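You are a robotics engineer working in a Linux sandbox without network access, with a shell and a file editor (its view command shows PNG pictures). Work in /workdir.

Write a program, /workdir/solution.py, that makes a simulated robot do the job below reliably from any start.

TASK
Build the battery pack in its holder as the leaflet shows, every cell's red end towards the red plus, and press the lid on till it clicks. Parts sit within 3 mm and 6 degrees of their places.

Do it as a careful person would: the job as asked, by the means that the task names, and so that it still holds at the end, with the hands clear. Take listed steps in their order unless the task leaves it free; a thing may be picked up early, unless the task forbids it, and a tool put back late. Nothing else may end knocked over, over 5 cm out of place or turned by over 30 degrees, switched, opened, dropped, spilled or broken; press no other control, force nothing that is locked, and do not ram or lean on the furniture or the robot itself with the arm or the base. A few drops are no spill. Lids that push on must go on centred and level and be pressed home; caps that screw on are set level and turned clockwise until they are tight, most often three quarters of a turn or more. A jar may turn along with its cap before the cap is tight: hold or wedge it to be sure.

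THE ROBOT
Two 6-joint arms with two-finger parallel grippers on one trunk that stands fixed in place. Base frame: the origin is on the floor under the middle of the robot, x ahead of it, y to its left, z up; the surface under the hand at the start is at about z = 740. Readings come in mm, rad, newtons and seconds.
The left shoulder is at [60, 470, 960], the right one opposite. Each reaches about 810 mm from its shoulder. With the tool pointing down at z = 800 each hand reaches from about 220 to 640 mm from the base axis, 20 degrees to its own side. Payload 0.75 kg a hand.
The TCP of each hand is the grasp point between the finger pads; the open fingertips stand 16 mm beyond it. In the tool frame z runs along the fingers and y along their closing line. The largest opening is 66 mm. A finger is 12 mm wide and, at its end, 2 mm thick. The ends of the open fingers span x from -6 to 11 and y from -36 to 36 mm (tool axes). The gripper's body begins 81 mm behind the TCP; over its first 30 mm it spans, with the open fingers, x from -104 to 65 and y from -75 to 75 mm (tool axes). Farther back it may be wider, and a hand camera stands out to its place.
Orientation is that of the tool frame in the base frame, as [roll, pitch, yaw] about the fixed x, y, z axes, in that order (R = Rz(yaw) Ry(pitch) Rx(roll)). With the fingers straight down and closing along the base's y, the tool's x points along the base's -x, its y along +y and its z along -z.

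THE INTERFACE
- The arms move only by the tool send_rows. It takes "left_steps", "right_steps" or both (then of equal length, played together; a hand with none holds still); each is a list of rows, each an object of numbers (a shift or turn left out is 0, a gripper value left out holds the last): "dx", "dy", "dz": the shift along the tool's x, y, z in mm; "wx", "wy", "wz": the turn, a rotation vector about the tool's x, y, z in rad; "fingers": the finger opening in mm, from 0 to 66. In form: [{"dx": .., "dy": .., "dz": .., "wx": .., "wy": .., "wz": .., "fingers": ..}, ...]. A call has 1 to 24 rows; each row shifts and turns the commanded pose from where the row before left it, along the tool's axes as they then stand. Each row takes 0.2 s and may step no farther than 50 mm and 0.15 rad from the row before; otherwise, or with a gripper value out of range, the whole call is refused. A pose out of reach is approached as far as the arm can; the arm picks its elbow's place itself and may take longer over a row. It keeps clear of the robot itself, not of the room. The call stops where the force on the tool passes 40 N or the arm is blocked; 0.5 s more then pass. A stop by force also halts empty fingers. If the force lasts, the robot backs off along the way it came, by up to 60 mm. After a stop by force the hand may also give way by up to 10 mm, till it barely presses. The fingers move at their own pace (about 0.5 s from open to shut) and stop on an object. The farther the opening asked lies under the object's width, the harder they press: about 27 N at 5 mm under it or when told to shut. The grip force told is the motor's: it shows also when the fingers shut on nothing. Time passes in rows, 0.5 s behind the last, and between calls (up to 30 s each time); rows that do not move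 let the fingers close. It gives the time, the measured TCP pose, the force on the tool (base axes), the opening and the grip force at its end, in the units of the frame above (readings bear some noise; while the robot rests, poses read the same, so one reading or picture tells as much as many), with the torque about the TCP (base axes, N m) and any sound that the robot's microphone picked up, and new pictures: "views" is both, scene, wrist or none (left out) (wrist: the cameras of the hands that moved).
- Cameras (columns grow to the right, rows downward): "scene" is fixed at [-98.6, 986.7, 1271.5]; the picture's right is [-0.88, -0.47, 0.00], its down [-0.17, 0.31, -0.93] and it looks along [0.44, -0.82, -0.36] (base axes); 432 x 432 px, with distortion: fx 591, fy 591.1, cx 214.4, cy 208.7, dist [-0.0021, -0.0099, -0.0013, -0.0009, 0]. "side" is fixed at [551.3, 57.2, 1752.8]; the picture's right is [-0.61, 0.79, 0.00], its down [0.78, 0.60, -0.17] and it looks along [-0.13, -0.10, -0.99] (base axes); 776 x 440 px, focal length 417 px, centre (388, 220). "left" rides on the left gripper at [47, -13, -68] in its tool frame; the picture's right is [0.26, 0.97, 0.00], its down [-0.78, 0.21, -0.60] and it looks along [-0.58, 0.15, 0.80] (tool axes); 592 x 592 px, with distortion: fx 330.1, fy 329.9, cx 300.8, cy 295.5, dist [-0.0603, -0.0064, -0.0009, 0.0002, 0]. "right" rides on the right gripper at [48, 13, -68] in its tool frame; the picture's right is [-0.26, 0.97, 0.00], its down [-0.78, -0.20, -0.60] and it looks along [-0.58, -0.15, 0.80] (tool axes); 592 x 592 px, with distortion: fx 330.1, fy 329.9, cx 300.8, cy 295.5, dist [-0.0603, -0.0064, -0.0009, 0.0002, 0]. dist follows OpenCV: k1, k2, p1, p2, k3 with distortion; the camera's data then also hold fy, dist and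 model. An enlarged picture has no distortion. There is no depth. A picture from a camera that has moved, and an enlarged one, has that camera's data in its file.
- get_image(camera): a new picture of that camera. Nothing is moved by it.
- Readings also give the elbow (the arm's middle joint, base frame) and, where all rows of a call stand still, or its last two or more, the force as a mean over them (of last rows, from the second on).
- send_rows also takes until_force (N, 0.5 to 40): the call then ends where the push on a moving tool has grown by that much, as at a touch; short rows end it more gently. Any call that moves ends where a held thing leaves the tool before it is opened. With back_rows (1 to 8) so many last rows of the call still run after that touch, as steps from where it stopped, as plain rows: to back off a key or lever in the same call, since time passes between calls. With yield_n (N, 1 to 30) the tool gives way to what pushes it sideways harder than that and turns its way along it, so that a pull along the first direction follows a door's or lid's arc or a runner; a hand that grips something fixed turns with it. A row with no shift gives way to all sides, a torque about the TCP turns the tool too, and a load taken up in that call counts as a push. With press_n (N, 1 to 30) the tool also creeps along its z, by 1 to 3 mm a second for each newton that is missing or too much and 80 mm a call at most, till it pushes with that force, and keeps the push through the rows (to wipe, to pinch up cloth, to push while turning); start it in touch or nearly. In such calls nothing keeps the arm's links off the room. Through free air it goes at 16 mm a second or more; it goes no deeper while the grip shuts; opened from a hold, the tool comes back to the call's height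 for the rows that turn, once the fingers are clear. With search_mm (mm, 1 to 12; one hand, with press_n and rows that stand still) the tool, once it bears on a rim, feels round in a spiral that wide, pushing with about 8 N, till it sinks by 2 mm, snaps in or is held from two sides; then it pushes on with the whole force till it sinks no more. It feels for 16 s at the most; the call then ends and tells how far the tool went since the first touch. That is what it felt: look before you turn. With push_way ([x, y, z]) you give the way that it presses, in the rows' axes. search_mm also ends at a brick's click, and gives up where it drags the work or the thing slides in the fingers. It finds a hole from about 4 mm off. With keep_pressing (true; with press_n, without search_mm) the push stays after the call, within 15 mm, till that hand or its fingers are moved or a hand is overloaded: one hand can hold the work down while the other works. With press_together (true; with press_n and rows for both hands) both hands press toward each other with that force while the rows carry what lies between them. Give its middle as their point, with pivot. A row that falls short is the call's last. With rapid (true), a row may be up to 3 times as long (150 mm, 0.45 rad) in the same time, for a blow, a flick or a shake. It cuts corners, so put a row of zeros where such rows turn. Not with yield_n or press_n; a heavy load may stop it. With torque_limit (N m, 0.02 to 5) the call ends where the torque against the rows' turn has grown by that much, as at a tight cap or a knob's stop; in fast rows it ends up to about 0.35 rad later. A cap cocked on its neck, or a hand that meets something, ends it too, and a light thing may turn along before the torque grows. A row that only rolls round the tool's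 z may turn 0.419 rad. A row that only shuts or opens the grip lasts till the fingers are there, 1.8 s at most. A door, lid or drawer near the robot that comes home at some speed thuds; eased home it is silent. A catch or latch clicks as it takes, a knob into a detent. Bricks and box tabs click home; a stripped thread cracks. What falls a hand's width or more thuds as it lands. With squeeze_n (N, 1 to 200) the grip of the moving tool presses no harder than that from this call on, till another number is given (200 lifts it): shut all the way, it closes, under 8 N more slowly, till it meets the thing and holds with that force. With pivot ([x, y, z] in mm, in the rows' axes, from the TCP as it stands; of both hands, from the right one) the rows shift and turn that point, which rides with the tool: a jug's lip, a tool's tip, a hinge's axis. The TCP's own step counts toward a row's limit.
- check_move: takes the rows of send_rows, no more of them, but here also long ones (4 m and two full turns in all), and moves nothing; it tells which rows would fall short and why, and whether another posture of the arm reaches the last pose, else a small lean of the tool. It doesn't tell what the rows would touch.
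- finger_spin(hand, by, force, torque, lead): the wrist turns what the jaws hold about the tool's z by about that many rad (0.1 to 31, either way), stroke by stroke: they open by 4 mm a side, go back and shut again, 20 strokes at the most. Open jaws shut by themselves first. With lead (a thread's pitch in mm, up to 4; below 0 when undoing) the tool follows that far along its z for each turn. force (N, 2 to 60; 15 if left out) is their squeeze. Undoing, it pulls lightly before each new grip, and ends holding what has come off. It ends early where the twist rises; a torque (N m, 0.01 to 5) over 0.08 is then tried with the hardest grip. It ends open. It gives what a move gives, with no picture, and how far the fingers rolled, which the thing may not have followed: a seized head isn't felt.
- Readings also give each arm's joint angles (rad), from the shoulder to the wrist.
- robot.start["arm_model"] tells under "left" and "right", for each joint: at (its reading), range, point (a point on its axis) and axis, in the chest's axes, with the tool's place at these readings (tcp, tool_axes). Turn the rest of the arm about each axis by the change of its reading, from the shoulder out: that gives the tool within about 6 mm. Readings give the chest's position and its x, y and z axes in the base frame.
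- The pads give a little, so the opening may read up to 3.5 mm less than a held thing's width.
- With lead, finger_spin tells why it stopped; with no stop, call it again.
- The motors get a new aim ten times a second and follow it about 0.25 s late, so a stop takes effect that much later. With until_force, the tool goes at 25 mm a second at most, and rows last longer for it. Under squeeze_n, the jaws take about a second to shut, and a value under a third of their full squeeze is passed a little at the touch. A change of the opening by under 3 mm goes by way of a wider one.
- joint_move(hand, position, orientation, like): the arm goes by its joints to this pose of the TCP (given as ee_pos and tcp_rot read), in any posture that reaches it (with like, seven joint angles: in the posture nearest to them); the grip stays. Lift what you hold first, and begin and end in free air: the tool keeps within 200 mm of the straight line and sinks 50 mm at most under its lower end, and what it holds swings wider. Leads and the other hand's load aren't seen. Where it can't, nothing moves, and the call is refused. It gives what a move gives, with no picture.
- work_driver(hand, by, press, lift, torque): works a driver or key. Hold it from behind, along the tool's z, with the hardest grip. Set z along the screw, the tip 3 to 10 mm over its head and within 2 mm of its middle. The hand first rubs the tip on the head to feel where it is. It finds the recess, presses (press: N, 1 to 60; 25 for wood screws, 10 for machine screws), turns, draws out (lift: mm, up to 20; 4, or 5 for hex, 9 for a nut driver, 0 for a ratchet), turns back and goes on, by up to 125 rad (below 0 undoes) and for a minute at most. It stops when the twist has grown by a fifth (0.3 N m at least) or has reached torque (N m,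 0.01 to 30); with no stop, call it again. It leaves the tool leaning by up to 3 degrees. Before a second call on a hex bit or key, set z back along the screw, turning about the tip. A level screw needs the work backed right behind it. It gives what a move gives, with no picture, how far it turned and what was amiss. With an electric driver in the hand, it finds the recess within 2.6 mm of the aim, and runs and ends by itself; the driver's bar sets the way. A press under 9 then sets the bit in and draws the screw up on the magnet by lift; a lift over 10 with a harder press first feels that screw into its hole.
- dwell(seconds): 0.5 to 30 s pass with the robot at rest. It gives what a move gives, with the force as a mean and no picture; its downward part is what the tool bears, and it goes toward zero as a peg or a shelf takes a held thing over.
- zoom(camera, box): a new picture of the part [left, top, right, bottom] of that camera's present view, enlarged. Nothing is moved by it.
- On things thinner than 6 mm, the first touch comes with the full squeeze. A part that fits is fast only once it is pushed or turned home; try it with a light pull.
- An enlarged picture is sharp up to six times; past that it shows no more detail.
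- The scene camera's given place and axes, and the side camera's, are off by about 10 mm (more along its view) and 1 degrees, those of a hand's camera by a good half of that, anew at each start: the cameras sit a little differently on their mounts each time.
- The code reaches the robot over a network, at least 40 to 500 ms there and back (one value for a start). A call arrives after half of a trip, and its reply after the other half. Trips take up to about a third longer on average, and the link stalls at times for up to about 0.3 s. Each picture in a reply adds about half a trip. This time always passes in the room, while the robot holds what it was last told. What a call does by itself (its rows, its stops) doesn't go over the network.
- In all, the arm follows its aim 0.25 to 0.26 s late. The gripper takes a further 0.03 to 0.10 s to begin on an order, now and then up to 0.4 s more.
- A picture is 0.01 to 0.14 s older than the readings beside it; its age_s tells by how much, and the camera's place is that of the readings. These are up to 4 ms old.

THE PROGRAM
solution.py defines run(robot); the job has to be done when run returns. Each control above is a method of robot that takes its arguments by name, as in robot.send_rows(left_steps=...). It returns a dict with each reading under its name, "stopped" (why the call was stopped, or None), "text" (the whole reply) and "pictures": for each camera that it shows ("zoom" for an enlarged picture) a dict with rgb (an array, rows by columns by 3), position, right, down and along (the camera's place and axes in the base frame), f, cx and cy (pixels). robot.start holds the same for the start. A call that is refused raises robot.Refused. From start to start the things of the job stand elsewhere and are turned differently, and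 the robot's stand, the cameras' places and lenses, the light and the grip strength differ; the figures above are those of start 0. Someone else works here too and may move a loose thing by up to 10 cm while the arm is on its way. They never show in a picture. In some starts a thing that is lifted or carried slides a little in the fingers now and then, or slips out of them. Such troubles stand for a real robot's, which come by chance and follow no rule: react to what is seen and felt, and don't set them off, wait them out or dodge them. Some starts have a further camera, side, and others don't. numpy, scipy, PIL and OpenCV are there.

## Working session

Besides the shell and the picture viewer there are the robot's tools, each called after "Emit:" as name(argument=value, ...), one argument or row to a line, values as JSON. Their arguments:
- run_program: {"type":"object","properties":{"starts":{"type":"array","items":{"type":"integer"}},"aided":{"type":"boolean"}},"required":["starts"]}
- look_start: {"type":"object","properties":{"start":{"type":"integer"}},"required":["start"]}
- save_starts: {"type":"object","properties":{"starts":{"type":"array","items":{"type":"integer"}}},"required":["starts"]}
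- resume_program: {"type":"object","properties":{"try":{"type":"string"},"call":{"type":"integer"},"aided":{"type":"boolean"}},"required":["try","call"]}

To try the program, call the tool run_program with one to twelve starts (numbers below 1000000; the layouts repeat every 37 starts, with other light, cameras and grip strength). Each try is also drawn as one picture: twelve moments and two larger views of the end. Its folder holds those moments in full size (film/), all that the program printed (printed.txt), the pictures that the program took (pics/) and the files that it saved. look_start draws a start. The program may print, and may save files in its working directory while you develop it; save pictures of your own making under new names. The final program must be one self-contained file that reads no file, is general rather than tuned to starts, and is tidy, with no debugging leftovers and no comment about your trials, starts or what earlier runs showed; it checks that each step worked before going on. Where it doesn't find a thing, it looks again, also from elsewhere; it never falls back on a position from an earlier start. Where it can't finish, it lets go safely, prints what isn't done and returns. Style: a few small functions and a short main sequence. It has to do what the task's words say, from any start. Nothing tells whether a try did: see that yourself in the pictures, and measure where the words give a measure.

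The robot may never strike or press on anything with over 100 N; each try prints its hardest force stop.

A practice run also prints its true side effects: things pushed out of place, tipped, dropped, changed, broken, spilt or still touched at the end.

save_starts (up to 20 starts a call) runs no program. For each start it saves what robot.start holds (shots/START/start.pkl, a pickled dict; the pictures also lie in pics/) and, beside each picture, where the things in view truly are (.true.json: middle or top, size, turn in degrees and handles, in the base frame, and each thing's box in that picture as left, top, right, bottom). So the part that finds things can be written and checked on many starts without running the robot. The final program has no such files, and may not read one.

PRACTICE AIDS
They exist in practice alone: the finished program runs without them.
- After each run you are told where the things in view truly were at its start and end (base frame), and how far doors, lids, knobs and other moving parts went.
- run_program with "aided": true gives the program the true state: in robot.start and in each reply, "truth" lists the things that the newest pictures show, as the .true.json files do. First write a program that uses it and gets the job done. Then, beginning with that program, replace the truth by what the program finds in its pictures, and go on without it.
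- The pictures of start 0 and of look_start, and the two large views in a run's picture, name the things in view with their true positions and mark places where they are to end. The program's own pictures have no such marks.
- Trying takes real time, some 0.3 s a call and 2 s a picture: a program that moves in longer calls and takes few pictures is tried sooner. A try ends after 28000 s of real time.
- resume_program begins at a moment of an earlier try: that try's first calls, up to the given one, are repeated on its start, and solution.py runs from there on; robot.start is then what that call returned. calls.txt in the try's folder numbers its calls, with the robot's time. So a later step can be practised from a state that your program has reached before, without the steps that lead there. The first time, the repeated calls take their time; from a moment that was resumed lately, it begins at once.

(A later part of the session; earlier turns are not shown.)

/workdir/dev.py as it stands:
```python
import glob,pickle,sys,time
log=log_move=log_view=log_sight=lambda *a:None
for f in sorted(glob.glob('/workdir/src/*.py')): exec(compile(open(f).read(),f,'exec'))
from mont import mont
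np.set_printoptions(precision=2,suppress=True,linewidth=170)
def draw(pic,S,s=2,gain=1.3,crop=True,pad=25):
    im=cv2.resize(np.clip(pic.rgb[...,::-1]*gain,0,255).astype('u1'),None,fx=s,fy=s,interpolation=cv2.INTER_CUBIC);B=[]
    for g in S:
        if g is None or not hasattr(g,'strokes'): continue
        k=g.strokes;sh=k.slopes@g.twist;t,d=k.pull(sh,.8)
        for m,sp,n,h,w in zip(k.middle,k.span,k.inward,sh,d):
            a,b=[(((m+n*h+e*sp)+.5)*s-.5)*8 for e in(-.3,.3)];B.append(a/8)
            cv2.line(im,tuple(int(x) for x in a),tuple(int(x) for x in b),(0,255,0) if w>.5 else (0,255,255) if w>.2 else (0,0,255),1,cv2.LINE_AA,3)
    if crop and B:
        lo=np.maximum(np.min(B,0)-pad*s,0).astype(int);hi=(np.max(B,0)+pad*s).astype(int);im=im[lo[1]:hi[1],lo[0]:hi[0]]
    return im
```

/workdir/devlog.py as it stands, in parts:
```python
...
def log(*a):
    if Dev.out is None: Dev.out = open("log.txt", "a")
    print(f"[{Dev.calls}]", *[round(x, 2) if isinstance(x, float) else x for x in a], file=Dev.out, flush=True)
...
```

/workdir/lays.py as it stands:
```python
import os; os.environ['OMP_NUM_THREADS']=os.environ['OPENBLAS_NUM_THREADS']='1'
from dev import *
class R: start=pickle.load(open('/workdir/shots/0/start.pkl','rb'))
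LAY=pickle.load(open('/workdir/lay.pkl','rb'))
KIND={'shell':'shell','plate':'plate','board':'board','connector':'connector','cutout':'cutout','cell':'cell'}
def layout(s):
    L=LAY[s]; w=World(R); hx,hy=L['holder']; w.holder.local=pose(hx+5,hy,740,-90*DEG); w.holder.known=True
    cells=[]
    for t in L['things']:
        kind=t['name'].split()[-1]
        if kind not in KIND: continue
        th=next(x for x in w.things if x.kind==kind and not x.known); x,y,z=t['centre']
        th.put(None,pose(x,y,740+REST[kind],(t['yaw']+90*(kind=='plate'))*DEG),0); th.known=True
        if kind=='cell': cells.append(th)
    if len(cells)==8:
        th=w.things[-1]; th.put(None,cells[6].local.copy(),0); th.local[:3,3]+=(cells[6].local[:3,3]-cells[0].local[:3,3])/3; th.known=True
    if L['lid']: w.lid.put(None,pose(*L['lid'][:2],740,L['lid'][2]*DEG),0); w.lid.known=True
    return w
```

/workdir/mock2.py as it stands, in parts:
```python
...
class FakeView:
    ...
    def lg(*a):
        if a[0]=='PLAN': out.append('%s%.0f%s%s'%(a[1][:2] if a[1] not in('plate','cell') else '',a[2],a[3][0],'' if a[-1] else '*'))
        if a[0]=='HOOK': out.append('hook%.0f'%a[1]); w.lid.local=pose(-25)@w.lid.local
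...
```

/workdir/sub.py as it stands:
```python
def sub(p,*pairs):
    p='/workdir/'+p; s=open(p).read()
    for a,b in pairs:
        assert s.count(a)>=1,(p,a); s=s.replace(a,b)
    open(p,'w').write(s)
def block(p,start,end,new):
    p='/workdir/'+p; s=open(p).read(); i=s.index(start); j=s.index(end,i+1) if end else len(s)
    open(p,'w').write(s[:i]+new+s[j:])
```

Emit:
run_program(
  starts=[0,33,6,11,4,1,20,28],
)

```text
start 0: the program ran to its end; ended at 2003 s after 1404 calls; force stops 0; side effects: none; picture: runs/020_start0/film.png
truly, at the start (base frame, mm): grey pack shell middle [347.0, -3.0, 746.0], turned -85.0 degrees; nickel contact plate middle [454.0, 308.0, 755.0], turned -89.0 degrees; nickel contact plate middle [455.0, 268.0, 755.0], turned -89.0 degrees; nickel contact plate middle [456.0, 228.0, 755.0], turned -89.0 degrees; nickel contact plate middle [456.0, 188.0, 755.0], turned -89.0 degrees; green guard board middle [510.0, 249.0, 755.0], turned -89.0 degrees; blue pack connector middle [358.0, 233.0, 749.0], turned 56.0 degrees; white thermal cutout middle [383.0, 326.0, 748.0], turned -137.0 degrees; lithium cell middle [413.0, -246.0, 755.0], turned -85.0 degrees; lithium cell middle [420.0, -330.0, 755.0], turned 95.0 degrees; lithium cell middle [450.0, -242.0, 755.0], turned -85.0 degrees; lithium cell middle [458.0, -326.0, 755.0], turned -85.0 degrees; lithium cell middle [488.0, -239.0, 755.0], turned 95.0 degrees; lithium cell middle [496.0, -323.0, 755.0], turned -85.0 degrees; lithium cell middle [526.0, -235.0, 755.0], turned 95.0 degrees; lithium cell middle [534.0, -319.0, 755.0], turned -85.0 degrees
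truly, at the end (base frame, mm): grey pack shell middle [508.0, -10.0, 754.0], turned -90.0 degrees; nickel contact plate middle [494.0, -114.0, 760.0], turned -90.0 degrees; nickel contact plate middle [493.0, -45.0, 760.0], turned -90.0 degrees; nickel contact plate middle [493.0, 24.0, 760.0], turned -90.0 degrees; nickel contact plate middle [494.0, 93.0, 760.0], turned -90.0 degrees; green guard board middle [376.0, 71.0, 749.0], turned -100.0 degrees; blue pack connector middle [358.0, 233.0, 749.0], turned 56.0 degrees; white thermal cutout middle [383.0, 326.0, 748.0], turned -137.0 degrees; lithium cell middle [413.0, -246.0, 755.0], turned -85.0 degrees; lithium cell middle [420.0, -330.0, 755.0], turned 95.0 degrees; lithium cell middle [450.0, -242.0, 755.0], turned -85.0 degrees; lithium cell middle [458.0, -326.0, 755.0], turned -85.0 degrees; lithium cell middle [488.0, -239.0, 755.0], turned 95.0 degrees; lithium cell middle [496.0, -323.0, 755.0], turned -85.0 degrees; lithium cell middle [526.0, -235.0, 755.0], turned 95.0 degrees; lithium cell middle [534.0, -319.0, 755.0], turned -85.0 degrees
Traceback (most recent call last):
  File "solution.py", line 1463, in run
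    install(world, kind, base, local)
    ~~~~~~~^^^^^^^^^^^^^^^^^^^^^^^^^^
  File "solution.py", line 1361, in install
    raise Trouble(f"a {kind} could not be put in")
<run_path>.Trouble: a board could not be put in

seated 5 calls 1404

start 33: the program ran to its end; ended at 2431 s after 1645 calls; force stops 2, the hardest at 40 N; side effects: none; picture: runs/020_start33/film.png
truly, at the start (base frame, mm): grey pack shell middle [409.0, -61.0, 746.0], turned -114.0 degrees; nickel contact plate middle [549.0, 278.0, 755.0], turned -95.0 degrees; nickel contact plate middle [546.0, 238.0, 755.0], turned -95.0 degrees; nickel contact plate middle [542.0, 198.0, 755.0], turned -95.0 degrees; nickel contact plate middle [538.0, 158.0, 755.0], turned -95.0 degrees; green guard board middle [598.0, 213.0, 755.0], turned -95.0 degrees; blue pack connector middle [440.0, 249.0, 749.0], turned -8.0 degrees; white thermal cutout middle [357.0, 99.0, 748.0], turned 50.0 degrees; lithium cell middle [407.0, -266.0, 755.0], turned -89.0 degrees; lithium cell middle [408.0, -350.0, 755.0], turned 91.0 degrees; lithium cell middle [445.0, -266.0, 755.0], turned -89.0 degrees; lithium cell middle [446.0, -350.0, 755.0], turned -89.0 degrees; lithium cell middle [483.0, -265.0, 755.0], turned 91.0 degrees; lithium cell middle [484.0, -349.0, 755.0], turned -89.0 degrees; lithium cell middle [521.0, -265.0, 755.0], turned 91.0 degrees; lithium cell middle [522.0, -349.0, 755.0], turned -89.0 degrees
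truly, at the end (base frame, mm): grey pack shell middle [559.0, -60.0, 754.0], turned -90.0 degrees; nickel contact plate middle [545.0, -163.0, 760.0], turned -90.0 degrees; nickel contact plate middle [545.0, -94.0, 760.0], turned -90.0 degrees; nickel contact plate middle [544.0, -25.0, 760.0], turned -90.0 degrees; nickel contact plate middle [544.0, 44.0, 760.0], turned -90.0 degrees; green guard board middle [589.0, -19.0, 760.0], turned -90.0 degrees; blue pack connector middle [589.0, -106.0, 760.0], turned 90.0 degrees; white thermal cutout middle [589.0, -147.0, 759.0], turned 88.0 degrees; lithium cell middle [567.0, -129.0, 760.0], turned -90.0 degrees; lithium cell middle [567.0, -60.0, 760.0], turned -90.0 degrees; lithium cell middle [567.0, 10.0, 760.0], turned -90.0 degrees; lithium cell middle [377.0, -427.0, 749.0], turned -71.0 degrees; lithium cell middle [388.0, -390.0, 749.0], turned 120.0 degrees; lithium cell middle [432.0, -436.0, 749.0], turned -82.0 degrees; lithium cell middle [393.0, -78.0, 749.0], turned -80.0 degrees; lithium cell middle [516.0, -429.0, 749.0], turned -82.0 degrees
Trying again: the cell is not in the hand
Trying again: the cell is no longer where it was
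Trying again: the cell is no longer where it was
Traceback (most recent call last):
  File "solution.py", line 1463, in run
    install(world, kind, base, local)
    ~~~~~~~^^^^^^^^^^^^^^^^^^^^^^^^^^
  File "solution.py", line 1361, in install
    raise Trouble(f"a {kind} could not be put in")
<run_path>.Trouble: a cell could not be put in

seated 12 calls 1645

start 6: the program ran to its end; ended at 1174 s after 747 calls; force stops 40, the hardest at 42 N; side effects: none; picture: runs/020_start6/film.png
truly, at the start (base frame, mm): grey pack shell middle [357.0, 49.0, 746.0], turned -99.0 degrees; nickel contact plate middle [425.0, 365.0, 755.0], turned -81.0 degrees; nickel contact plate middle [431.0, 325.0, 755.0], turned -81.0 degrees; nickel contact plate middle [438.0, 286.0, 755.0], turned -81.0 degrees; nickel contact plate middle [444.0, 246.0, 755.0], turned -81.0 degrees; green guard board middle [489.0, 314.0, 755.0], turned -81.0 degrees; blue pack connector middle [617.0, 203.0, 749.0], turned 62.0 degrees; white thermal cutout middle [539.0, 230.0, 748.0], turned -115.0 degrees; lithium cell middle [446.0, -181.0, 755.0], turned -82.0 degrees; lithium cell middle [458.0, -264.0, 755.0], turned 98.0 degrees; lithium cell middle [484.0, -176.0, 755.0], turned -82.0 degrees; lithium cell middle [496.0, -259.0, 755.0], turned -82.0 degrees; lithium cell middle [521.0, -170.0, 755.0], turned 98.0 degrees; lithium cell middle [534.0, -253.0, 755.0], turned -82.0 degrees; lithium cell middle [559.0, -165.0, 755.0], turned 98.0 degrees; lithium cell middle [571.0, -248.0, 755.0], turned -82.0 degrees
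truly, at the end (base frame, mm): grey pack shell middle [508.0, 40.0, 754.0], turned -90.0 degrees; nickel contact plate middle [495.0, -64.0, 760.0], turned -89.0 degrees; nickel contact plate middle [495.0, 5.0, 760.0], turned -89.0 degrees; nickel contact plate middle [493.0, 74.0, 760.0], turned -89.0 degrees; nickel contact plate middle [493.0, 143.0, 760.0], turned -90.0 degrees; green guard board middle [538.0, 80.0, 760.0], turned -90.0 degrees; blue pack connector middle [539.0, -7.0, 760.0], turned -90.0 degrees; white thermal cutout middle [539.0, -49.0, 759.0], turned -90.0 degrees; lithium cell middle [515.0, 109.0, 760.0], turned -90.0 degrees; lithium cell middle [458.0, -264.0, 755.0], turned 98.0 degrees; lithium cell middle [484.0, -176.0, 755.0], turned -82.0 degrees; lithium cell middle [496.0, -259.0, 755.0], turned -82.0 degrees; lithium cell middle [521.0, -170.0, 755.0], turned 98.0 degrees; lithium cell middle [534.0, -253.0, 755.0], turned -82.0 degrees; lithium cell middle [559.0, -165.0, 755.0], turned 98.0 degrees; lithium cell middle [571.0, -248.0, 755.0], turned -82.0 degrees
Trying again: the cell is not in the hand
Trying again: the cell is not in the hand
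Trying again: the cell is not in the hand
Trying again: the cell is not in the hand
Trying again: the cell is not in the hand
Trying again: the cell is not in the hand
Trying again: the cell is not in the hand
Trying again: the cell is not in the hand
Traceback (most recent call last):
  File "solution.py", line 1463, in run
    install(world, kind, base, local)
    ~~~~~~~^^^^^^^^^^^^^^^^^^^^^^^^^^
  File "solution.py", line 1361, in install
    raise Trouble(f"a {kind} could not be put in")
<run_path>.Trouble: a cell could not be put in

seated 9 calls 747

start 11: the program ran to its end; ended at 787 s after 503 calls; force stops 0; side effects: bp board is still touched; picture: runs/020_start11/film.png
truly, at the start (base frame, mm): grey pack shell middle [302.0, -128.0, 746.0], turned -88.0 degrees; nickel contact plate middle [373.0, 249.0, 755.0], turned -97.0 degrees; nickel contact plate middle [368.0, 209.0, 755.0], turned -97.0 degrees; nickel contact plate middle [363.0, 170.0, 755.0], turned -97.0 degrees; nickel contact plate middle [359.0, 130.0, 755.0], turned -97.0 degrees; green guard board middle [420.0, 183.0, 755.0], turned -97.0 degrees; blue pack connector middle [491.0, 166.0, 749.0], turned 169.0 degrees; white thermal cutout middle [259.0, 129.0, 748.0], turned 84.0 degrees; lithium cell middle [427.0, -283.0, 755.0], turned -85.0 degrees; lithium cell middle [435.0, -367.0, 755.0], turned 95.0 degrees; lithium cell middle [465.0, -280.0, 755.0], turned -85.0 degrees; lithium cell middle [473.0, -363.0, 755.0], turned -85.0 degrees; lithium cell middle [503.0, -276.0, 755.0], turned 95.0 degrees; lithium cell middle [511.0, -360.0, 755.0], turned -85.0 degrees; lithium cell middle [541.0, -273.0, 755.0], turned 95.0 degrees; lithium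 cell middle [548.0, -357.0, 755.0], turned -85.0 degrees
truly, at the end (base frame, mm): grey pack shell middle [464.0, -59.0, 758.0], turned -88.0 degrees; nickel contact plate middle [453.0, -163.0, 763.0], turned -88.0 degrees; nickel contact plate middle [450.0, -94.0, 762.0], turned -88.0 degrees; nickel contact plate middle [447.0, -25.0, 762.0], turned -88.0 degrees; nickel contact plate middle [446.0, 44.0, 762.0], turned -88.0 degrees; green guard board middle [489.0, -13.0, 785.0], turned -91.0 degrees; blue pack connector middle [491.0, 167.0, 749.0], turned 169.0 degrees; white thermal cutout middle [259.0, 129.0, 748.0], turned 84.0 degrees; lithium cell middle [427.0, -283.0, 755.0], turned -85.0 degrees; lithium cell middle [435.0, -367.0, 755.0], turned 95.0 degrees; lithium cell middle [465.0, -280.0, 755.0], turned -85.0 degrees; lithium cell middle [473.0, -363.0, 755.0], turned -85.0 degrees; lithium cell middle [503.0, -276.0, 755.0], turned 95.0 degrees; lithium cell middle [511.0, -360.0, 755.0], turned -85.0 degrees; lithium cell middle [541.0, -273.0, 755.0], turned 95.0 degrees; lithium cell middle [548.0, -357.0, 755.0], turned -85.0 degrees
back (most recent call last):
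  File "solution.py", line 1463, in run
    install(world, kind, base, local)
    ~~~~~~~^^^^^^^^^^^^^^^^^^^^^^^^^^
  File "solution.py", line 1349, in install
    set_down(arm, *stops)
    ~~~~~~~~^^^^^^^^^^^^^
  File "solution.py", line 1242, in set_down
    raise Trouble(f"there is no place for the {thing.kind}")
<run_path>.Trouble: there is no place for the board

seated 5 calls 503

start 4: the program ran to its end; ended at 575 s after 321 calls; force stops 0; side effects: none; picture: runs/020_start4/film.png
truly, at the start (base frame, mm): grey pack shell middle [390.0, 61.0, 746.0], turned -90.0 degrees; nickel contact plate middle [406.0, 386.0, 755.0], turned -92.0 degrees; nickel contact plate middle [404.0, 346.0, 755.0], turned -92.0 degrees; nickel contact plate middle [403.0, 306.0, 755.0], turned -92.0 degrees; nickel contact plate middle [401.0, 266.0, 755.0], turned -92.0 degrees; green guard board middle [458.0, 323.0, 755.0], turned -92.0 degrees; blue pack connector middle [659.0, 140.0, 749.0], turned -86.0 degrees; white thermal cutout middle [679.0, 221.0, 748.0], turned -46.0 degrees; lithium cell middle [371.0, -146.0, 755.0], turned -78.0 degrees; lithium cell middle [388.0, -228.0, 755.0], turned 102.0 degrees; lithium cell middle [408.0, -138.0, 755.0], turned -78.0 degrees; lithium cell middle [425.0, -220.0, 755.0], turned -78.0 degrees; lithium cell middle [445.0, -130.0, 755.0], turned 102.0 degrees; lithium cell middle [462.0, -213.0, 755.0], turned -78.0 degrees; lithium cell middle [483.0, -123.0, 755.0], turned 102.0 degrees; lithium cell middle [500.0, -205.0, 755.0], turned -78.0 degrees
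truly, at the end (base frame, mm): grey pack shell middle [558.0, 90.0, 754.0], turned -90.0 degrees; nickel contact plate middle [543.0, -14.0, 760.0], turned -90.0 degrees; nickel contact plate middle [544.0, 55.0, 760.0], turned -90.0 degrees; nickel contact plate middle [543.0, 124.0, 760.0], turned -90.0 degrees; nickel contact plate middle [544.0, 193.0, 760.0], turned -90.0 degrees; green guard board middle [588.0, 130.0, 760.0], turned -90.0 degrees; blue pack connector middle [699.0, 144.0, 749.0], turned -92.0 degrees; white thermal cutout middle [679.0, 221.0, 748.0], turned -46.0 degrees; lithium cell middle [371.0, -146.0, 755.0], turned -78.0 degrees; lithium cell middle [388.0, -228.0, 755.0], turned 102.0 degrees; lithium cell middle [408.0, -138.0, 755.0], turned -78.0 degrees; lithium cell middle [425.0, -220.0, 755.0], turned -78.0 degrees; lithium cell middle [445.0, -130.0, 755.0], turned 102.0 degrees; lithium cell middle [462.0, -213.0, 755.0], turned -78.0 degrees; lithium cell middle [483.0, -123.0, 755.0], turned 102.0 degrees; lithium cell middle [500.0, -205.0, 755.0], turned -78.0 degrees
Trying again: the connector is not in the hand
Traceback (most recent call last):
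  File "solution.py", line 1463, in run
    install(world, kind, base, local)
    ~~~~~~~^^^^^^^^^^^^^^^^^^^^^^^^^^
  File "solution.py", line 1361, in install
    raise Trouble(f"a {kind} could not be put in")
<run_path>.Trouble: a connector could not be put in

seated 6 calls 321

start 1: the program ran to its end; ended at 406 s after 187 calls; force stops 0; side effects: bp shell is still touched; picture: runs/020_start1/film.png
truly, at the start (base frame, mm): grey pack shell middle [418.0, 48.0, 746.0], turned 78.0 degrees; nickel contact plate middle [517.0, 360.0, 755.0], turned -90.0 degrees; nickel contact plate middle [517.0, 320.0, 755.0], turned -90.0 degrees; nickel contact plate middle [517.0, 280.0, 755.0], turned -90.0 degrees; nickel contact plate middle [517.0, 240.0, 755.0], turned -90.0 degrees; green guard board middle [572.0, 300.0, 755.0], turned -90.0 degrees; blue pack connector middle [449.0, 340.0, 749.0], turned -56.0 degrees; white thermal cutout middle [468.0, 191.0, 748.0], turned 153.0 degrees; lithium cell middle [514.0, -187.0, 755.0], turned -92.0 degrees; lithium cell middle [511.0, -271.0, 755.0], turned 88.0 degrees; lithium cell middle [552.0, -188.0, 755.0], turned -92.0 degrees; lithium cell middle [549.0, -272.0, 755.0], turned -92.0 degrees; lithium cell middle [590.0, -190.0, 755.0], turned 88.0 degrees; lithium cell middle [587.0, -274.0, 755.0], turned -92.0 degrees; lithium cell middle [628.0, -191.0, 755.0], turned 88.0 degrees; lithium cell middle [625.0, -275.0, 755.0], turned -92.0 degrees
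truly, at the end (base frame, mm): grey pack shell middle [353.0, -47.0, 882.0], turned 56.0 degrees; nickel contact plate middle [517.0, 360.0, 755.0], turned -90.0 degrees; nickel contact plate middle [517.0, 320.0, 755.0], turned -90.0 degrees; nickel contact plate middle [517.0, 280.0, 755.0], turned -90.0 degrees; nickel contact plate middle [517.0, 240.0, 755.0], turned -90.0 degrees; green guard board middle [572.0, 300.0, 755.0], turned -90.0 degrees; blue pack connector middle [449.0, 340.0, 749.0], turned -56.0 degrees; white thermal cutout middle [468.0, 191.0, 748.0], turned 153.0 degrees; lithium cell middle [514.0, -187.0, 755.0], turned -92.0 degrees; lithium cell middle [511.0, -271.0, 755.0], turned 88.0 degrees; lithium cell middle [552.0, -188.0, 755.0], turned -92.0 degrees; lithium cell middle [549.0, -272.0, 755.0], turned -92.0 degrees; lithium cell middle [590.0, -190.0, 755.0], turned 88.0 degrees; lithium cell middle [587.0, -274.0, 755.0], turned -92.0 degrees; lithium cell middle [628.0, -191.0, 755.0], turned 88.0 degrees; lithium cell middle [625.0, -275.0, 755.0], turned -92.0 degrees
Traceback (most recent call last):
  File "solution.py", line 1463, in run
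    install(world, kind, base, local)
    ~~~~~~~^^^^^^^^^^^^^^^^^^^^^^^^^^
  File "solution.py", line 1361, in install
    raise Trouble(f"a {kind} could not be put in")
<run_path>.Trouble: a shell could not be put in

seated 0 calls 187

start 20: the program ran to its end; ended at 527 s after 271 calls; force stops 0; side effects: bp shell is still touched; picture: runs/020_start20/film.png
truly, at the start (base frame, mm): grey pack shell middle [365.0, -108.0, 746.0], turned -96.0 degrees; nickel contact plate middle [518.0, 229.0, 755.0], turned -91.0 degrees; nickel contact plate middle [517.0, 189.0, 755.0], turned -91.0 degrees; nickel contact plate middle [516.0, 149.0, 755.0], turned -91.0 degrees; nickel contact plate middle [515.0, 109.0, 755.0], turned -91.0 degrees; green guard board middle [571.0, 168.0, 755.0], turned -91.0 degrees; blue pack connector middle [420.0, 94.0, 749.0], turned -15.0 degrees; white thermal cutout middle [413.0, 54.0, 748.0], turned 168.0 degrees; lithium cell middle [400.0, -304.0, 755.0], turned -100.0 degrees; lithium cell middle [385.0, -387.0, 755.0], turned 80.0 degrees; lithium cell middle [437.0, -311.0, 755.0], turned -100.0 degrees; lithium cell middle [422.0, -394.0, 755.0], turned -100.0 degrees; lithium cell middle [475.0, -318.0, 755.0], turned 80.0 degrees; lithium cell middle [460.0, -400.0, 755.0], turned -100.0 degrees; lithium cell middle [512.0, -324.0, 755.0], turned 80.0 degrees; lithium cell middle [497.0, -407.0, 755.0], turned -100.0 degrees
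truly, at the end (base frame, mm): grey pack shell middle [314.0, -258.0, 891.0], turned 179.0 degrees; nickel contact plate middle [518.0, 229.0, 755.0], turned -91.0 degrees; nickel contact plate middle [517.0, 189.0, 755.0], turned -91.0 degrees; nickel contact plate middle [516.0, 149.0, 755.0], turned -91.0 degrees; nickel contact plate middle [515.0, 109.0, 755.0], turned -91.0 degrees; green guard board middle [571.0, 168.0, 755.0], turned -91.0 degrees; blue pack connector middle [420.0, 94.0, 749.0], turned -15.0 degrees; white thermal cutout middle [413.0, 54.0, 748.0], turned 168.0 degrees; lithium cell middle [400.0, -304.0, 755.0], turned -100.0 degrees; lithium cell middle [385.0, -387.0, 755.0], turned 80.0 degrees; lithium cell middle [437.0, -311.0, 755.0], turned -100.0 degrees; lithium cell middle [422.0, -394.0, 755.0], turned -100.0 degrees; lithium cell middle [475.0, -318.0, 755.0], turned 80.0 degrees; lithium cell middle [460.0, -400.0, 755.0], turned -100.0 degrees; lithium cell middle [512.0, -324.0, 755.0], turned 80.0 degrees; lithium cell middle [497.0, -407.0, 755.0], turned -100.0 degrees
Traceback (most recent call last):
  File "solution.py", line 1463, in run
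    install(world, kind, base, local)
    ~~~~~~~^^^^^^^^^^^^^^^^^^^^^^^^^^
  File "solution.py", line 1361, in install
    raise Trouble(f"a {kind} could not be put in")
<run_path>.Trouble: a shell could not be put in

seated 0 calls 271

start 28: the program ran to its end; ended at 1394 s after 997 calls; force stops 1, the hardest at 40 N; side effects: none; picture: runs/020_start28/film.png
truly, at the start (base frame, mm): grey pack shell middle [298.0, -102.0, 746.0], turned -89.0 degrees; nickel contact plate middle [403.0, 247.0, 755.0], turned -88.0 degrees; nickel contact plate middle [405.0, 207.0, 755.0], turned -88.0 degrees; nickel contact plate middle [407.0, 167.0, 755.0], turned -88.0 degrees; nickel contact plate middle [409.0, 127.0, 755.0], turned -88.0 degrees; green guard board middle [461.0, 190.0, 755.0], turned -88.0 degrees; blue pack connector middle [283.0, 69.0, 749.0], turned -178.0 degrees; white thermal cutout middle [279.0, 158.0, 748.0], turned -124.0 degrees; lithium cell middle [391.0, -282.0, 755.0], turned -83.0 degrees; lithium cell middle [402.0, -366.0, 755.0], turned 97.0 degrees; lithium cell middle [429.0, -277.0, 755.0], turned -83.0 degrees; lithium cell middle [440.0, -361.0, 755.0], turned -83.0 degrees; lithium cell middle [466.0, -273.0, 755.0], turned 97.0 degrees; lithium cell middle [477.0, -356.0, 755.0], turned -83.0 degrees; lithium cell middle [504.0, -268.0, 755.0], turned 97.0 degrees; lithium cell middle [515.0, -351.0, 755.0], turned -83.0 degrees
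truly, at the end (base frame, mm): grey pack shell middle [459.0, -59.0, 754.0], turned -90.0 degrees; nickel contact plate middle [445.0, -94.0, 760.0], turned -89.0 degrees; nickel contact plate middle [444.0, -163.0, 760.0], turned -90.0 degrees; nickel contact plate middle [444.0, 44.0, 760.0], turned -90.0 degrees; green guard board middle [489.0, -20.0, 760.0], turned -90.0 degrees; blue pack connector middle [489.0, -105.0, 760.0], turned 90.0 degrees; white thermal cutout middle [489.0, -148.0, 759.0], turned -90.0 degrees; lithium cell middle [422.0, 9.0, 760.0], turned -90.0 degrees; lithium cell middle [467.0, 9.0, 760.0], turned -90.0 degrees; lithium cell middle [445.0, 10.0, 760.0], turned -90.0 degrees; lithium cell middle [422.0, -60.0, 760.0], turned -90.0 degrees; lithium cell middle [467.0, -60.0, 760.0], turned -90.0 degrees; lithium cell middle [445.0, -129.0, 760.0], turned -90.0 degrees; lithium cell middle [445.0, -59.0, 760.0], turned -90.0 degrees; lithium cell middle [467.0, -129.0, 760.0], turned -90.0 degrees; lithium cell middle [422.0, -129.0, 760.0], turned -90.0 degrees
Trying again: the cutout is not in the hand
Trying again: the cutout is not in the hand
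Trying again: the cutout is not in the hand
Traceback (most recent call last):
  File "solution.py", line 1463, in run
    install(world, kind, base, local)
    ~~~~~~~^^^^^^^^^^^^^^^^^^^^^^^^^^
  File "solution.py", line 1361, in install
    raise Trouble(f"a {kind} could not be put in")
<run_path>.Trouble: a lid could not be put in

seated 17 calls 997
```

```bash
cd /workdir
cat tmp/mock2.txt; cat > lg.sh <<'E'
#!/bin/bash
# lg.sh run from to [pattern] : short log
awk -F'[][]' -v a=$2 -v b=$3 '$2>=a && $2<=b' /workdir/runs/$1/log.txt | grep -E "${4:-.}" | grep -vE "${5:-zzzz}" | sed 's/way 9.0 //; s/  */ /g' | cut -c1-${W:-150}
E
chmod +x lg.sh; ./lg.sh 020_start28 900 1000 "PLAN|press|TEXT|down|above|rest|grasp|lid|holder|shell|easiest|HOOK" | head -70
```

```text
0 (509,-9) sh3r 1l 3l 6l 6l* 1r bo3l co7l* co2r cu7l* cu2r 7r 3r 2r 6r 4r 2r 8r* 2l 4r 3r li4l calls 563 over [0. 0. 0. 0. 0. 0.]
1 (559,44) sh14l* sh4l 1l 2l 5l 8l* 2r bo5l co10l cu13l* cu7r 9r* 3l 11r* 5l 6r 9r* 3l 10r* 4l 11r* 4r 10r* 3l 13r* 4l 17r* 4r liinfl the lid is out of reach calls 717 over [0. 0. 0. 0. 0. 0.]
2 (559,40) sh4l 1l 2l 5l 7l* 2r bo5l co13l* co7r cu28l* cu7r 9r* 3l 11r* 5l 5r 9r* 3l 10r* 4l 7r 9r* 3l 11r* 4l 12r* 4r li5l calls 689 over [0. 0. 0. 0. 0. 0.]
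3 (508,-109) sh2r 3l 6l* 1r 6l* 0r 6l* 0r bo8l* bo2r co6l* co1r cu7r 2r 1r 1r 3r 2r 1r 3r 3r 3r li12l* li1r calls 595 over [0. 0. 0. 0. 0. 0.]
4 (559,93) sh3l 1l 2l 4l 9l bo3l co12l cu9l 4l 6l 10r 8r* 3l 9r* 3l 10r 8r* 2l 9r* 3l 11r* 4l li4l calls 563 over [0. 0. 0. 0. 0. 0.]
5 (558,42) sh4l 1l 2l 4l 7l* 2r bo5l coinfl a connector could not be put in calls 159 over [0. 0. 0. 0. 0. 0.]
6 (510,38) sh3l 0l 1l 3l 6l* 1r bo2l co10l cu8l 7r* 1l 5r 3r 8r* 2l 8r 4r 8r* 2l 9r* 3l 9r li6l calls 573 over [0. 0. 0. 0. 0. 0.]
7 (509,40) sh3l 0l 1l 4l 6l* 1r bo2l co5l cu7l 7r* 1l 5r 3r 8r* 2l 7r 4r 8r* 2l 9r* 3l 8r liinfl hook1 li7l calls 627 over [0. 0. 0. 0. 0. 0.]
8 (509,90) sh2l 0l 1l 3l 8l* 2r bo2l co4l cu4l 3l 5l 5r 7r* 2l 8r* 2l 5r 7r* 2l 8r* 2l 10r* 3l li3l calls 586 over [0. 0. 0. 0. 0. 0.]
9 (459,-60) sh2r 1l 2l 6l* 0r 6l* 0r bo3l co6l* co1r cu6l* cu0r 2r 1r 1r 3r 2r 1r 3r 2r 1r li6l calls 585 over [0. 0. 0. 0. 0. 0.]
10 (459,-10) sh3l 0l 2l 4l 6l* 0r bo1l co5l cu6l* cu1r 3r 2r 1r 4r 3r 2r 4r 3r 2r li4l calls 512 over [0. 0. 0. 0. 0. 0.]
11 (460,-60) sh2r 1l 3l 6l* 0r 6l* 0r bo3l co6l* co1r cu3r 2r 1r 1r 3r 2r 1r 3r 2r 2r liinfl hook2 liinfl hook2 li16l* li2r calls 583 over [0.   0.   0.07 0.   0.   0.  ]
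12 (459,40) sh2l 0l 1l 3l 6l* 0r bo1l co2l cu6l 5l 3r 2r 5r 4r 2r 7r* 2l 4r 2r li4l calls 506 over [0. 0. 0. 0. 0. 0.]
13 (510,-10) sh3r 1l 2l 7l* 1r 6l* 1r bo3l co7l* co2r cu7l* cu2r 7r 4r 2r 6r 4r 2r 8r 4r 2r li4l calls 557 over [0. 0. 0. 0. 0. 0.]
14 (558,91) sh3l 1l 1l 4l 9l bo4l co7l cu8l 6l 9r* 3l 12r 9r* 3l 9r* 3l 11r* 4l 9r* 2l 9r* 3l 11r* 4l li5l calls 652 over [0.   0.   0.07 0.03 0.02 0.  ]
15 (457,-59) sh1r 1l 3l 6l* 0r 6l* 0r bo2l co7r cu6l* cu0r 2r 1r 1r 2r 2r 2r 3r 2r 2r li4l calls 558 over [0.   0.01 0.   0.   0.   0.  ]
16 (509,-10) sh10r 1l 3l 6l 6l* 0r bo3l co7l* co2r cu7l* cu2r 6r 3r 1r 8r 4r 2r 7r 5r 4r li4l calls 551 over [0. 0. 0. 0. 0. 0.]
17 (459,40) sh2l 0l 1l 2l 6l bo1l co2l cu5l 4l 3r 2r 6r 4r 2r 7r* 2l 5r 2r li2l calls 484 over [0. 0. 0. 0. 0. 0.]
18 (509,90) sh2l 0l 1l 3l 7l* 2r bo1l co2l cu4l 7r* 1l 7r* 2l 5r 7r* 2l 8r* 2l 6r 8r* 2l 10r* 2l 14r* 3l liinfl hook2 li8l calls 684 over [0. 0. 0. 0. 0. 0.]
19 (460,61) sh2l 0l 0l 1l 4l bo1l co2l cu3l 6r* 1l 3r 2r 7r* 1l 6r 3r 7r* 2l 7r* 2l 3r liinfl hook2 li16l* li2l calls 583 over [0.   0.   0.07 0.   0.   0.  ]
20 (509,-111) sh2r 3l 6l* 1r 6l* 0r 6l* 0r bo9l* bo2r co6l* co1r cu3r 2r 1r 1r 3r 2r 1r 3r 2r 2r liinfl hook4 li14l* li2r calls 659 over [0. 0. 0. 0. 0. 0.]
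21 (460,40) sh2l 0l 1l 4l 6l* 1r bo1l co2l cu4l 6r* 1l 3r 2r 7r* 2l 4r 2r 7r* 2l 5r 3r liinfl hook4 liinfl hook3 liinfl hook2 li7l calls 612 over [0.   0.   0.08 0.   0.17 0.  ]
22 (509,-10) sh3r 1l 2l 6l 6l* 1r bo3l co7l* co2r cu7l* cu2r 6r 3r 1r 8r* 3l 4r 2r 8r* 2l 5r 4r liinfl hook2 liinfl hook1 li10l calls 616 over [0. 0. 0. 0. 0. 0.]
23 (458,-104) sh1r 1l 6l* 1r 6l* 0r 6l* 0r bo5l co2r cu1r 1r 1r 0r 2r 1r 1r 2r 1r 1r li5l calls 550 over [0. 0. 0. 0. 0. 0.]
24 (461,-110) sh1r 2l 6l* 0r 5l* 0r 6l* 0r bo3r co4r cu3r 1r 1r 0r 2r 1r 1r 2r 1r 1r li6l calls 532 over [0. 0. 0. 0. 0. 0.]
25 (509,-62) sh2r 1l 4l 6l* 1r 6l* 0r bo6l co5r cu7l* cu1r 4r 2r 1r 4r 3r 2r 5r 2r 2r liinfl the lid is out of reach calls 524 over [0. 0. 0. 0. 0. 0.]
26 (457,-8) sh3r 0l 1l 4l 6l* 0r bo1l co4l cu6l* cu1r 3r 2r 1r 4r 2r 2r 4r 3r 2r li3l calls 492 over [0.   0.   0.07 0.   0.   0.  ]
27 (462,-56) sh2r 1l 3l 6l* 0r 6l* 0r bo2l co5r cu7l* cu1r 2r 1r 1r 3r 2r 1r 3r 2r 2r liinfl hook2 li16l* li1r calls 557 over [0.   0.   0.07 0.   0.   0.  ]
28 (461,-114) sh1r 2l 6l* 0r 6l* 0r 6l* 0r bo5l co2r cu5r 1r 1r 0r 2r 1r 1r 2r 1r 2r li7l calls 547 over [0. 0. 0. 0. 0. 0.]
29 (511,-8) sh4l 1l 2l 6l 6l* 0r bo3l co7l* co2r cu7l* cu2r 7r 3r 2r 5r 3r 2r 7r 4r 2r liinfl hook2 liinfl hook2 li13l calls 540 over [0. 0. 0. 0. 0. 0.]
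30 (459,39) sh2l 0l 1l 3l 6l* 0r bo1l co2l cu4l 4l 3r 1r 5r 3r 2r 7r* 2l 5r 2r li2l calls 525 over [0. 0. 0. 0. 0. 0.]
31 (457,-11) sh4l 0l 1l 5l 6l* 0r bo2l co6l cu6l* cu1r 3r 2r 1r 3r 3r 2r 5r 3r 2r li8l calls 491 over [0.   0.   0.07 0.   0.   0.  ]
32 (509,-112) sh2r 3l 6l* 1r 6l* 0r 6l* 0r bo9l* bo2r co5r cu1r 2r 1r 1r 3r 2r 2r 3r 2r 1r liinfl hook5 liinfl hook3 liinfl hook2 li16l* li2r calls 641 over [0.   0.   0.   0.   0.08 0.  ]
33 (559,-60) sh6r 3l 9l* 4r 7l* 2r 7l* 1r bo17l* bo9r co8l* co3r cu4r 9r 4r 3r 7r 4r 2r 7r 4r 3r liinfl hook4 liinfl hook3 li19l* li4r calls 648 over [0.   0.   0.07 0.   0.14 0.  ]
34 (509,88) sh2l 0l 1l 2l 5l bo2l co5l cu7l 3l 4l 4r 7r* 2l 8r* 2l 5r 7r* 2l 8r* 2l 7r liinfl hook3 liinfl hook2 li9l calls 574 over [0.   0.01 0.06 0.   0.   0.  ]
35 (507,-10) sh11r 1l 3l 6l 6l* 0r bo3l co7l* co2r cu7l* cu2r 6r 3r 1r 7r 4r 2r 8r* 2l 4r 3r liinfl hook2 li13l calls 565 over [0.   0.01 0.07 0.   0.   0.  ]
36 (459,40) sh2l 0l 1l 2l 6l* 1r bo1l co2l cu4l 4l 3r 1r 5r 3r 2r 7r* 2l 4r 2r li2l calls 515 over [0. 0. 0. 0. 0. 0.]
[906] grasp cell 17.1 (2.9 0.0 10.4 | 0.0 -0.0 0.0) was (2.9 -0.7 10.4 | -0.0 -0.0 -0.1)
[909] see holder 0.53/13 (452.8 -66.0 740.2 | 0.0 -0.0 -91.3) [-0.36 -0.47 0.72 -0.08 0.07 0. ]
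[909] NOT shell 0.00/0 (453.7 -66.4 748.4 | 0.0 -0.1 -91.3) [-0. -0. -0. 0. 0. 0.]
[909] easiest 3.19 (418.7 -135.0 769.6 | 0.0 -0.1 -91.3)
[911] see holder 0.63/55 (453.1 -66.4 738.9 | 0.0 -0.1 -91.3) [ 0.07 -0.21 -0.66 -0.07 -0.03 -0.02]
[911] see shell 0.59/102 (453.7 -66.6 748.4 | -0.0 -0.1 -91.3) [ 0.16 0.03 0.02 -0.03 -0. 0.02]
[913] see holder 0.62/53 (453.5 -66.3 739.7 | 0.1 -0.1 -91.3) [-0. 0.2 0.17 0.05 -0.02 0.01]
[913] see shell 0.54/80 (453.9 -66.5 748.5 | -0.0 -0.1 -91.2) [-0.01 0.28 0.1 -0.03 0.01 0.06]
[918] above [ 0.2 -0.72 0.06 -0.31 -0.26 0.05]
[920] down 8.5 [ 0.88 -0.36 -6.88 -0.17 -0.18 -0.07]
[925] see holder 0.70/107 (453.2 -66.5 739.8 | 0.1 -0.1 -91.3) [ 0.16 -0.15 0.31 0.03 -0.02 0. ]
[925] see shell 0.51/154 (453.8 -66.3 748.5 | -0.0 -0.1 -91.3) [-0.11 0.05 0.15 -0.05 0.01 -0.03]
[925] rest cell True [ 0.28 0.32 0.42 0.29 -0.31 0.02]
[925] LOST lid (692.8 193.7 739.8 | -0.1 -0.2 -160.9)
[929] see lid 0.87/98 way 0.6 (692.9 193.6 739.6 | -0.2 -0.4 -161.0) 
[929] NOT lid 0.09/90 way 0.9 (707.9 261.4 740.3 | 0.1 -0.1 -91.1) 
[929] PLAN lid 12.11 left at (693.0 193.6 739.8 | -0.1 -0.3 -161.0) grip (61.9 -1.2 33.8 | 7.3 34.8 4.2) direct False
[933] see lid 0.68/110 (693.3 195.1 740.2 | -0.9 -0.3 -161.1) [-0.85 -1.36 0.46 -0.78 0.03 -0.11]
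[942] grasp lid 13.3 (62.4 0.0 34.4 | 0.0 35.3 0.0) was (62.4 -2.5 34.3 | 7.4 35.1 3.7)
[945] NOT holder 0.00/0 (453.3 -66.4 739.5 | 0.1 -0.1 -91.3) [ 0. 0. -0. -0. -0. -0.]
[945] NOT shell 0.00/0 (453.7 -66.4 748.4 | -0.0 -0.1 -91.3) [ 0. -0. -0. -0. -0. -0.]
[945] see lid 0.58/59 (694.9 194.6 768.0 | 3.9 -0.4 -160.9) [-0.01 0.08 -5.22 -1.13 -0.05 0.53]
[945] easiest 2.12 (293.3 -75.0 740.0 | 0.0 0.0 80.0)
[949] see holder 0.68/34 (453.3 -66.4 739.8 | 0.1 -0.1 -91.3) [ 0.06 -0.04 0.23 0.03 -0.01 -0.02]
[949] NOT shell 0.00/0 (453.8 -66.4 748.4 | -0.0 -0.1 -91.3) [-0. 0.07 0.02 0. -0. 0. ]
[949] see lid 0.53/59 (291.3 -71.8 757.2 | 0.5 -1.3 79.1) [-0. 0.12 0.1 0.31 -0.42 -0.16]
[959] see holder 0.66/33 (453.4 -66.4 739.8 | 0.1 -0.1 -91.3) [ 0.07 0.05 0.25 0.04 -0.01 -0.02]
[959] see shell 0.48/20 (453.9 -66.4 748.5 | 0.0 -0.1 -91.3) [ 0.01 0.23 0.06 0.01 -0. -0. ]
[959] see lid 0.82/116 (294.8 -73.2 740.0 | 1.6 -0.1 79.9) [ 1.02 -1.72 -0.01 1.56 -0.08 -0.13]
[959] rest lid True [ 0.88 -1.55 0.08 1.55 -0.04 -0.12]
[959] PLAN lid 1.49 right at (294.6 -73.3 740.1 | 1.5 -0.0 79.9) grip (7.1 0.0 35.0 | 0.0 14.0 0.0) direct True
[963] see lid 0.76/126 (295.5 -73.6 739.8 | 0.3 0.3 79.8) [-0.17 -0.97 -0.29 -1.26 0.32 -0.06]
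[971] grasp lid 12.9 (6.6 0.0 34.5 | 0.0 14.2 0.0) was (6.6 0.2 34.5 | -1.0 14.2 -0.3)
[974] see holder 0.75/37 (453.5 -66.3 739.6 | 0.1 -0.2 -91.2) [-0.13 0.09 0.07 0.01 -0.06 0.07]
[974] see shell 0.70/20 (453.9 -66.7 748.4 | 0.0 -0.1 -91.3) [-0.03 0.01 0.01 0. -0.01 0.03]
[974] see lid 0.80/75 (295.3 -72.2 773.6 | -0.5 -0.1 79.9) [-0.8 0.36 -0.4 -0.13 0.06 -0.02]
[974] easiest 0.23 (453.9 -66.4 755.4 | -0.0 -0.1 -91.3)
[977] NOT holder 0.00/0 (453.4 -66.4 739.6 | 0.1 -0.1 -91.3) [ 0. 0. -0. -0. -0. 0.]
[977] see shell 0.70/33 (453.7 -66.7 748.4 | -0.0 -0.1 -91.3) [ 0.27 -0.15 -0.07 -0.02 -0.01 -0.03]
[977] see lid 0.68/75 (380.4 -68.6 780.6 | -0.8 -0.2 -91.0) [ 0.12 0.09 -0.06 -0.21 0.06 -0. ]
[979] NOT holder 0.00/0 (453.4 -66.4 739.6 | 0.1 -0.1 -91.3) [ 0. -0. -0. -0. -0. 0.]
[979] NOT shell 0.00/0 (454.1 -66.5 748.4 | -0.0 -0.1 -91.3) [ 0. -0. -0. -0. -0. -0.]
[979] see lid 0.69/75 (453.6 -67.8 770.3 | -0.2 -0.1 -91.1) [ 0.09 0.05 -0.02 -0.12 0.03 -0.01]
[985] above [-0.02 -0.28 1.98 0.19 -0.22 -0.13]
[988] down 5.5 [-0.19 0.69 -3.39 0.42 -0.17 -0.13]
[989] TEXT ['-']
[989] press 6 (-1.1 1.7 8.0 | 0.5 0.1 -0.3) [-10.0, -11.5, 10.6] [-0.13, 0.13, 0.09] [-2.95 -1.22 -4.72 -0.07 -8.56 0.54] 12.9
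[990] TEXT ['-']
[990] press 12 (-1.6 2.2 7.7 | 0.6 0.2 -0.2) [-10.5, -12.8, 16.4] [-0.05, 0.13, 0.08] [ -3.16 -0.26 -4.99 1.16 -11.77 -2.27] 12.9
[991] TEXT ['heard: snap']
[991] press 20 (-1.1 2.1 6.3 | 0.5 0.1 -0.0) [-11.0, -13.0, 21.6] [0.02, 0.08, 0.1] [ -3.96 2.78 -6.22 1.67 -10.44 -5.72] 12.9
[992] TEXT ['stops so far: 1, the hardest at 40 N', 'stopped in row 4 (right hand): the force on the tool passed its limit at 40 N (the readings are f
[992] press 30 (-1.3 1.6 6.4 | 0.4 0.1 0.0) [2.0, 2.2, 3.5] [0.29, -0.25, 0.05] [0. 0. 0. 0. 0. 0.] 12.9
[993] TEXT ['stops so far: 1, the hardest at 40 N']
[994] TEXT ['stops so far: 1, the hardest at 40 N']
[995] TEXT ['stops so far: 1, the hardest at 40 N']
[996] TEXT ['stops so far: 1, the hardest at 40 N']
[997] see holder 0.66/69 (453.0 -66.4 739.9 | 0.1 -0.1 -91.3) [ 0.03 -0.37 0.28 -0.05 -0.02 -0.02]
[997] NOT shell 0.00/0 (454.1 -66.5 748.4 | 0.0 -0.1 -91.3) [ 0. -0. -0. -0. 0. -0.]
[997] see lid 0.88/132 (453.8 -65.8 755.5 | -0.2 -0.1 -91.3) [-0.72 -0.4 0.1 -0.2 0.03 -0.03]
[997] rest lid True [-0.51 -0.3 0.07 -0.19 0.03 -0.03]
[997] holder True False (453.4 -66.4 739.6 | 0.1 -0.1 -91.3) 
[997] shell True True (454.1 -66.4 748.4 | 0.0 -0.1 -91.3) (0.0 0.0 0.0 | 0.0 0.0 0.0)
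[997] lid True False (453.8 -65.9 755.5 | -0.2 -0.1 -91.3) 
```

View /workdir/runs/020_start28/v997.png

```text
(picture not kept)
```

```bash
cd /workdir; grep -h "^\[992\] TEXT" runs/020_start28/log.txt; grep -h TEXT runs/020_*/log.txt | grep -v "stops so far: [0-9]*, the hardest at 4. N'\]$" | sed 's/^\[[0-9]*\] //; s/stops so far: [0-9]*, the hardest at 4. N//; s/row [0-9]*/row/g' | cut -c1-200 | sort | uniq -c | sort -rn | head -20; echo; W=170 ./lg.sh 020_start1 50 130 "PLAN|TEXT|down|above|rest|grasp|shell|easiest|table|LOST|view" | head -50
```

```text
[992] TEXT ['stops so far: 1, the hardest at 40 N', 'stopped in row 4 (right hand): the force on the tool passed its limit at 40 N (the readings are from after the stop); the commanded pose is now the measured one']
     39 TEXT ['', 'stopped in row (right hand): the force on the tool passed its limit at 40 N (the readings are from after the stop); the commanded pose is now the measured one']
      5 TEXT ["right hand out of reach, approached as far as the arm can: row (row: the arm would meet the robot's body; short by 5.0 mm and 0.0 rad)"]
      3 TEXT ['', 'stopped in row (right hand): the force on the tool passed its limit at 41 N (the readings are from after the stop); the commanded pose is now the measured one']
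      2 TEXT ['-']
      2 TEXT ["right hand out of reach, approached as far as the arm can: row (row: the arm would meet the robot's body; short by 4.0 mm and 0.0 rad)"]
      2 TEXT ["right hand out of reach, approached as far as the arm can: row (row: the arm would meet the robot's body; short by 3.0 mm and 0.0 rad)"]
      1 TEXT ['heard: snap']
      1 TEXT ['', 'stopped in row (right hand): the force on the tool passed its limit at 42 N (the readings are from after the stop); the commanded pose is now the measured one']
      1 TEXT ["right hand out of reach, approached as far as the arm can: row (row: the arm would meet the robot's body; short by 6.0 mm and 0.0 rad)"]

[51] view right tool (517.2 -63.6 843.9 | 140.9 -37.9 126.2) open 65.9
[53] view right tool (464.9 0.5 917.4 | 149.0 -12.6 107.7) open 65.9
[57] view right tool (508.1 -10.0 868.7 | -162.5 -29.3 11.2) open 65.9
[60] view right tool (522.2 -54.6 878.5 | 146.6 -25.9 136.2) open 65.9
[62] view right tool (400.4 -12.4 977.6 | 164.5 -14.1 143.7) open 65.9
[62] see shell 0.65/301 way 1.0 (418.7 50.7 738.9 | 0.5 -0.2 77.8) 
[62] NOT shell 0.13/156 way -1.0 (542.7 276.0 740.3 | -0.1 0.1 63.9) 
[62] NOT shell 0.08/248 way -1.0 (250.4 2.4 740.1 | -0.0 -0.1 17.5) 
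[65] view left tool (511.1 360.0 980.8 | -164.3 -14.6 -144.5) open 65.9
[67] view left tool (395.7 296.4 980.5 | 179.9 -14.6 -159.7) open 65.9
[69] view left tool (632.2 341.0 962.0 | -162.8 -29.3 -68.6) open 65.9
[71] view left tool (573.1 168.4 959.0 | -163.1 -28.6 -88.5) open 65.9
[73] view left tool (595.0 424.6 971.3 | -165.2 -14.7 -63.7) open 65.9
[75] view left tool (432.4 450.2 980.5 | 179.4 -14.9 -60.1) open 65.9
[77] view left tool (693.3 346.9 955.5 | -148.8 -12.9 -87.7) open 65.9
[80] view right tool (522.2 -286.7 980.7 | 164.2 -14.1 144.0) open 65.9
[82] view right tool (450.4 -235.8 981.5 | -179.9 -14.9 139.9) open 65.9
[84] view right tool (581.8 -276.9 979.1 | 164.1 -14.3 123.8) open 65.9
[84] shell True False (419.7 49.9 739.3 | 0.5 -0.2 77.7) 
[84] PLAN shell 14.04 left at (419.7 49.9 739.3 | 0.5 -0.2 77.7) grip (3.3 -11.1 20.5 | 0.0 -0.0 0.0) direct False
[89] view left tool (432.9 51.1 796.7 | 179.9 0.6 -102.1) open 65.9
[89] see shell 0.35/433 (419.0 53.3 737.1 | -1.2 -0.2 77.6) [ 3.17 1.34 -2.27 -1.71 0.06 -0.07]
[106] grasp shell 24.2 (2.4 -11.1 27.6 | 0.0 0.2 0.0) was (2.4 -11.4 27.6 | -1.9 0.2 0.3)
[109] view left tool (422.7 60.0 784.3 | -179.0 1.2 -101.9) open 24.1
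[109] NOT shell 0.33/249 (412.9 60.1 754.9 | -0.3 0.1 77.7) [ 0.2 -0.68 -0.98 0.69 1.44 -0.36]
[109] easiest 6.4 (393.6 25.0 740.0 | 0.0 0.0 -100.0)
[112] view left tool (375.9 25.6 782.6 | -179.1 -0.6 79.9) open 24.1
[112] NOT shell 0.29/246 (387.8 25.8 756.4 | -3.8 -0.5 -100.4) [ 0.19 1.06 1.57 -2.81 -0.85 -0.34]
[117] table [-0.01 -0.25 2.29 0.41 -0.29 0.12]
[122] view left tool (383.3 19.9 805.1 | 179.6 0.2 80.5) open 57.5
[122] NOT shell 0.15/403 (396.8 22.1 740.9 | 1.1 0.1 -99.5) [-0.32 2.11 0.89 1.11 0.14 0.53]
[122] LOST shell (394.7 22.2 740.0 | 0.0 0.0 -100.0)
[124] view left tool (359.7 24.5 918.6 | -179.6 -14.9 0.2) open 57.8
[124] NOT shell 0.17/235 way -1.0 (408.7 -126.8 739.3 | -0.6 -0.1 167.1) 
[124] NOT shell 0.12/304 way -0.9 (400.3 41.9 740.0 | 0.1 0.1 178.4) 
[124] NOT shell 0.09/83 way -1.0 (269.5 129.1 740.1 | 0.1 0.0 117.6) 
[126] view left tool (378.0 54.0 980.7 | -180.0 -14.7 -0.0) open 57.8
[126] NOT shell 0.21/189 way -1.0 (418.4 -136.5 740.0 | 0.1 -0.1 172.2) 
[126] NOT shell 0.14/5 way -1.0 (248.8 210.2 740.0 | -0.0 -0.0 -64.8) 
[126] NOT shell 0.13/251 way -0.8 (393.6 79.6 739.6 | -0.1 0.1 2.0) 
[128] view left tool (493.1 280.3 978.3 | 179.6 -14.3 39.7) open 58.0
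[128] NOT shell 0.18/199 way -1.0 (652.1 163.2 739.8 | 0.3 -0.1 33.7) 
[128] NOT shell 0.14/226 way -1.0 (485.7 318.2 739.5 | 0.1 0.0 38.4) 
[128] NOT shell 0.11/186 way -1.0 (443.8 84.6 739.9 | -0.0 0.0 -101.8) 
[130] view left tool (332.0 277.9 981.3 | 180.0 -14.7 40.1) open 58.0
[130] NOT shell 0.18/163 way -1.0 (276.1 44.1 740.1 | 0.1 -0.0 -167.6) 
[130] NOT shell 0.13/260 way -0.8 (327.4 307.5 739.3 | -0.1 0.1 41.6) 
[130] NOT shell 0.08/69 way -1.0 (198.5 282.4 740.0 | -0.0 -0.0 155.4) 
```

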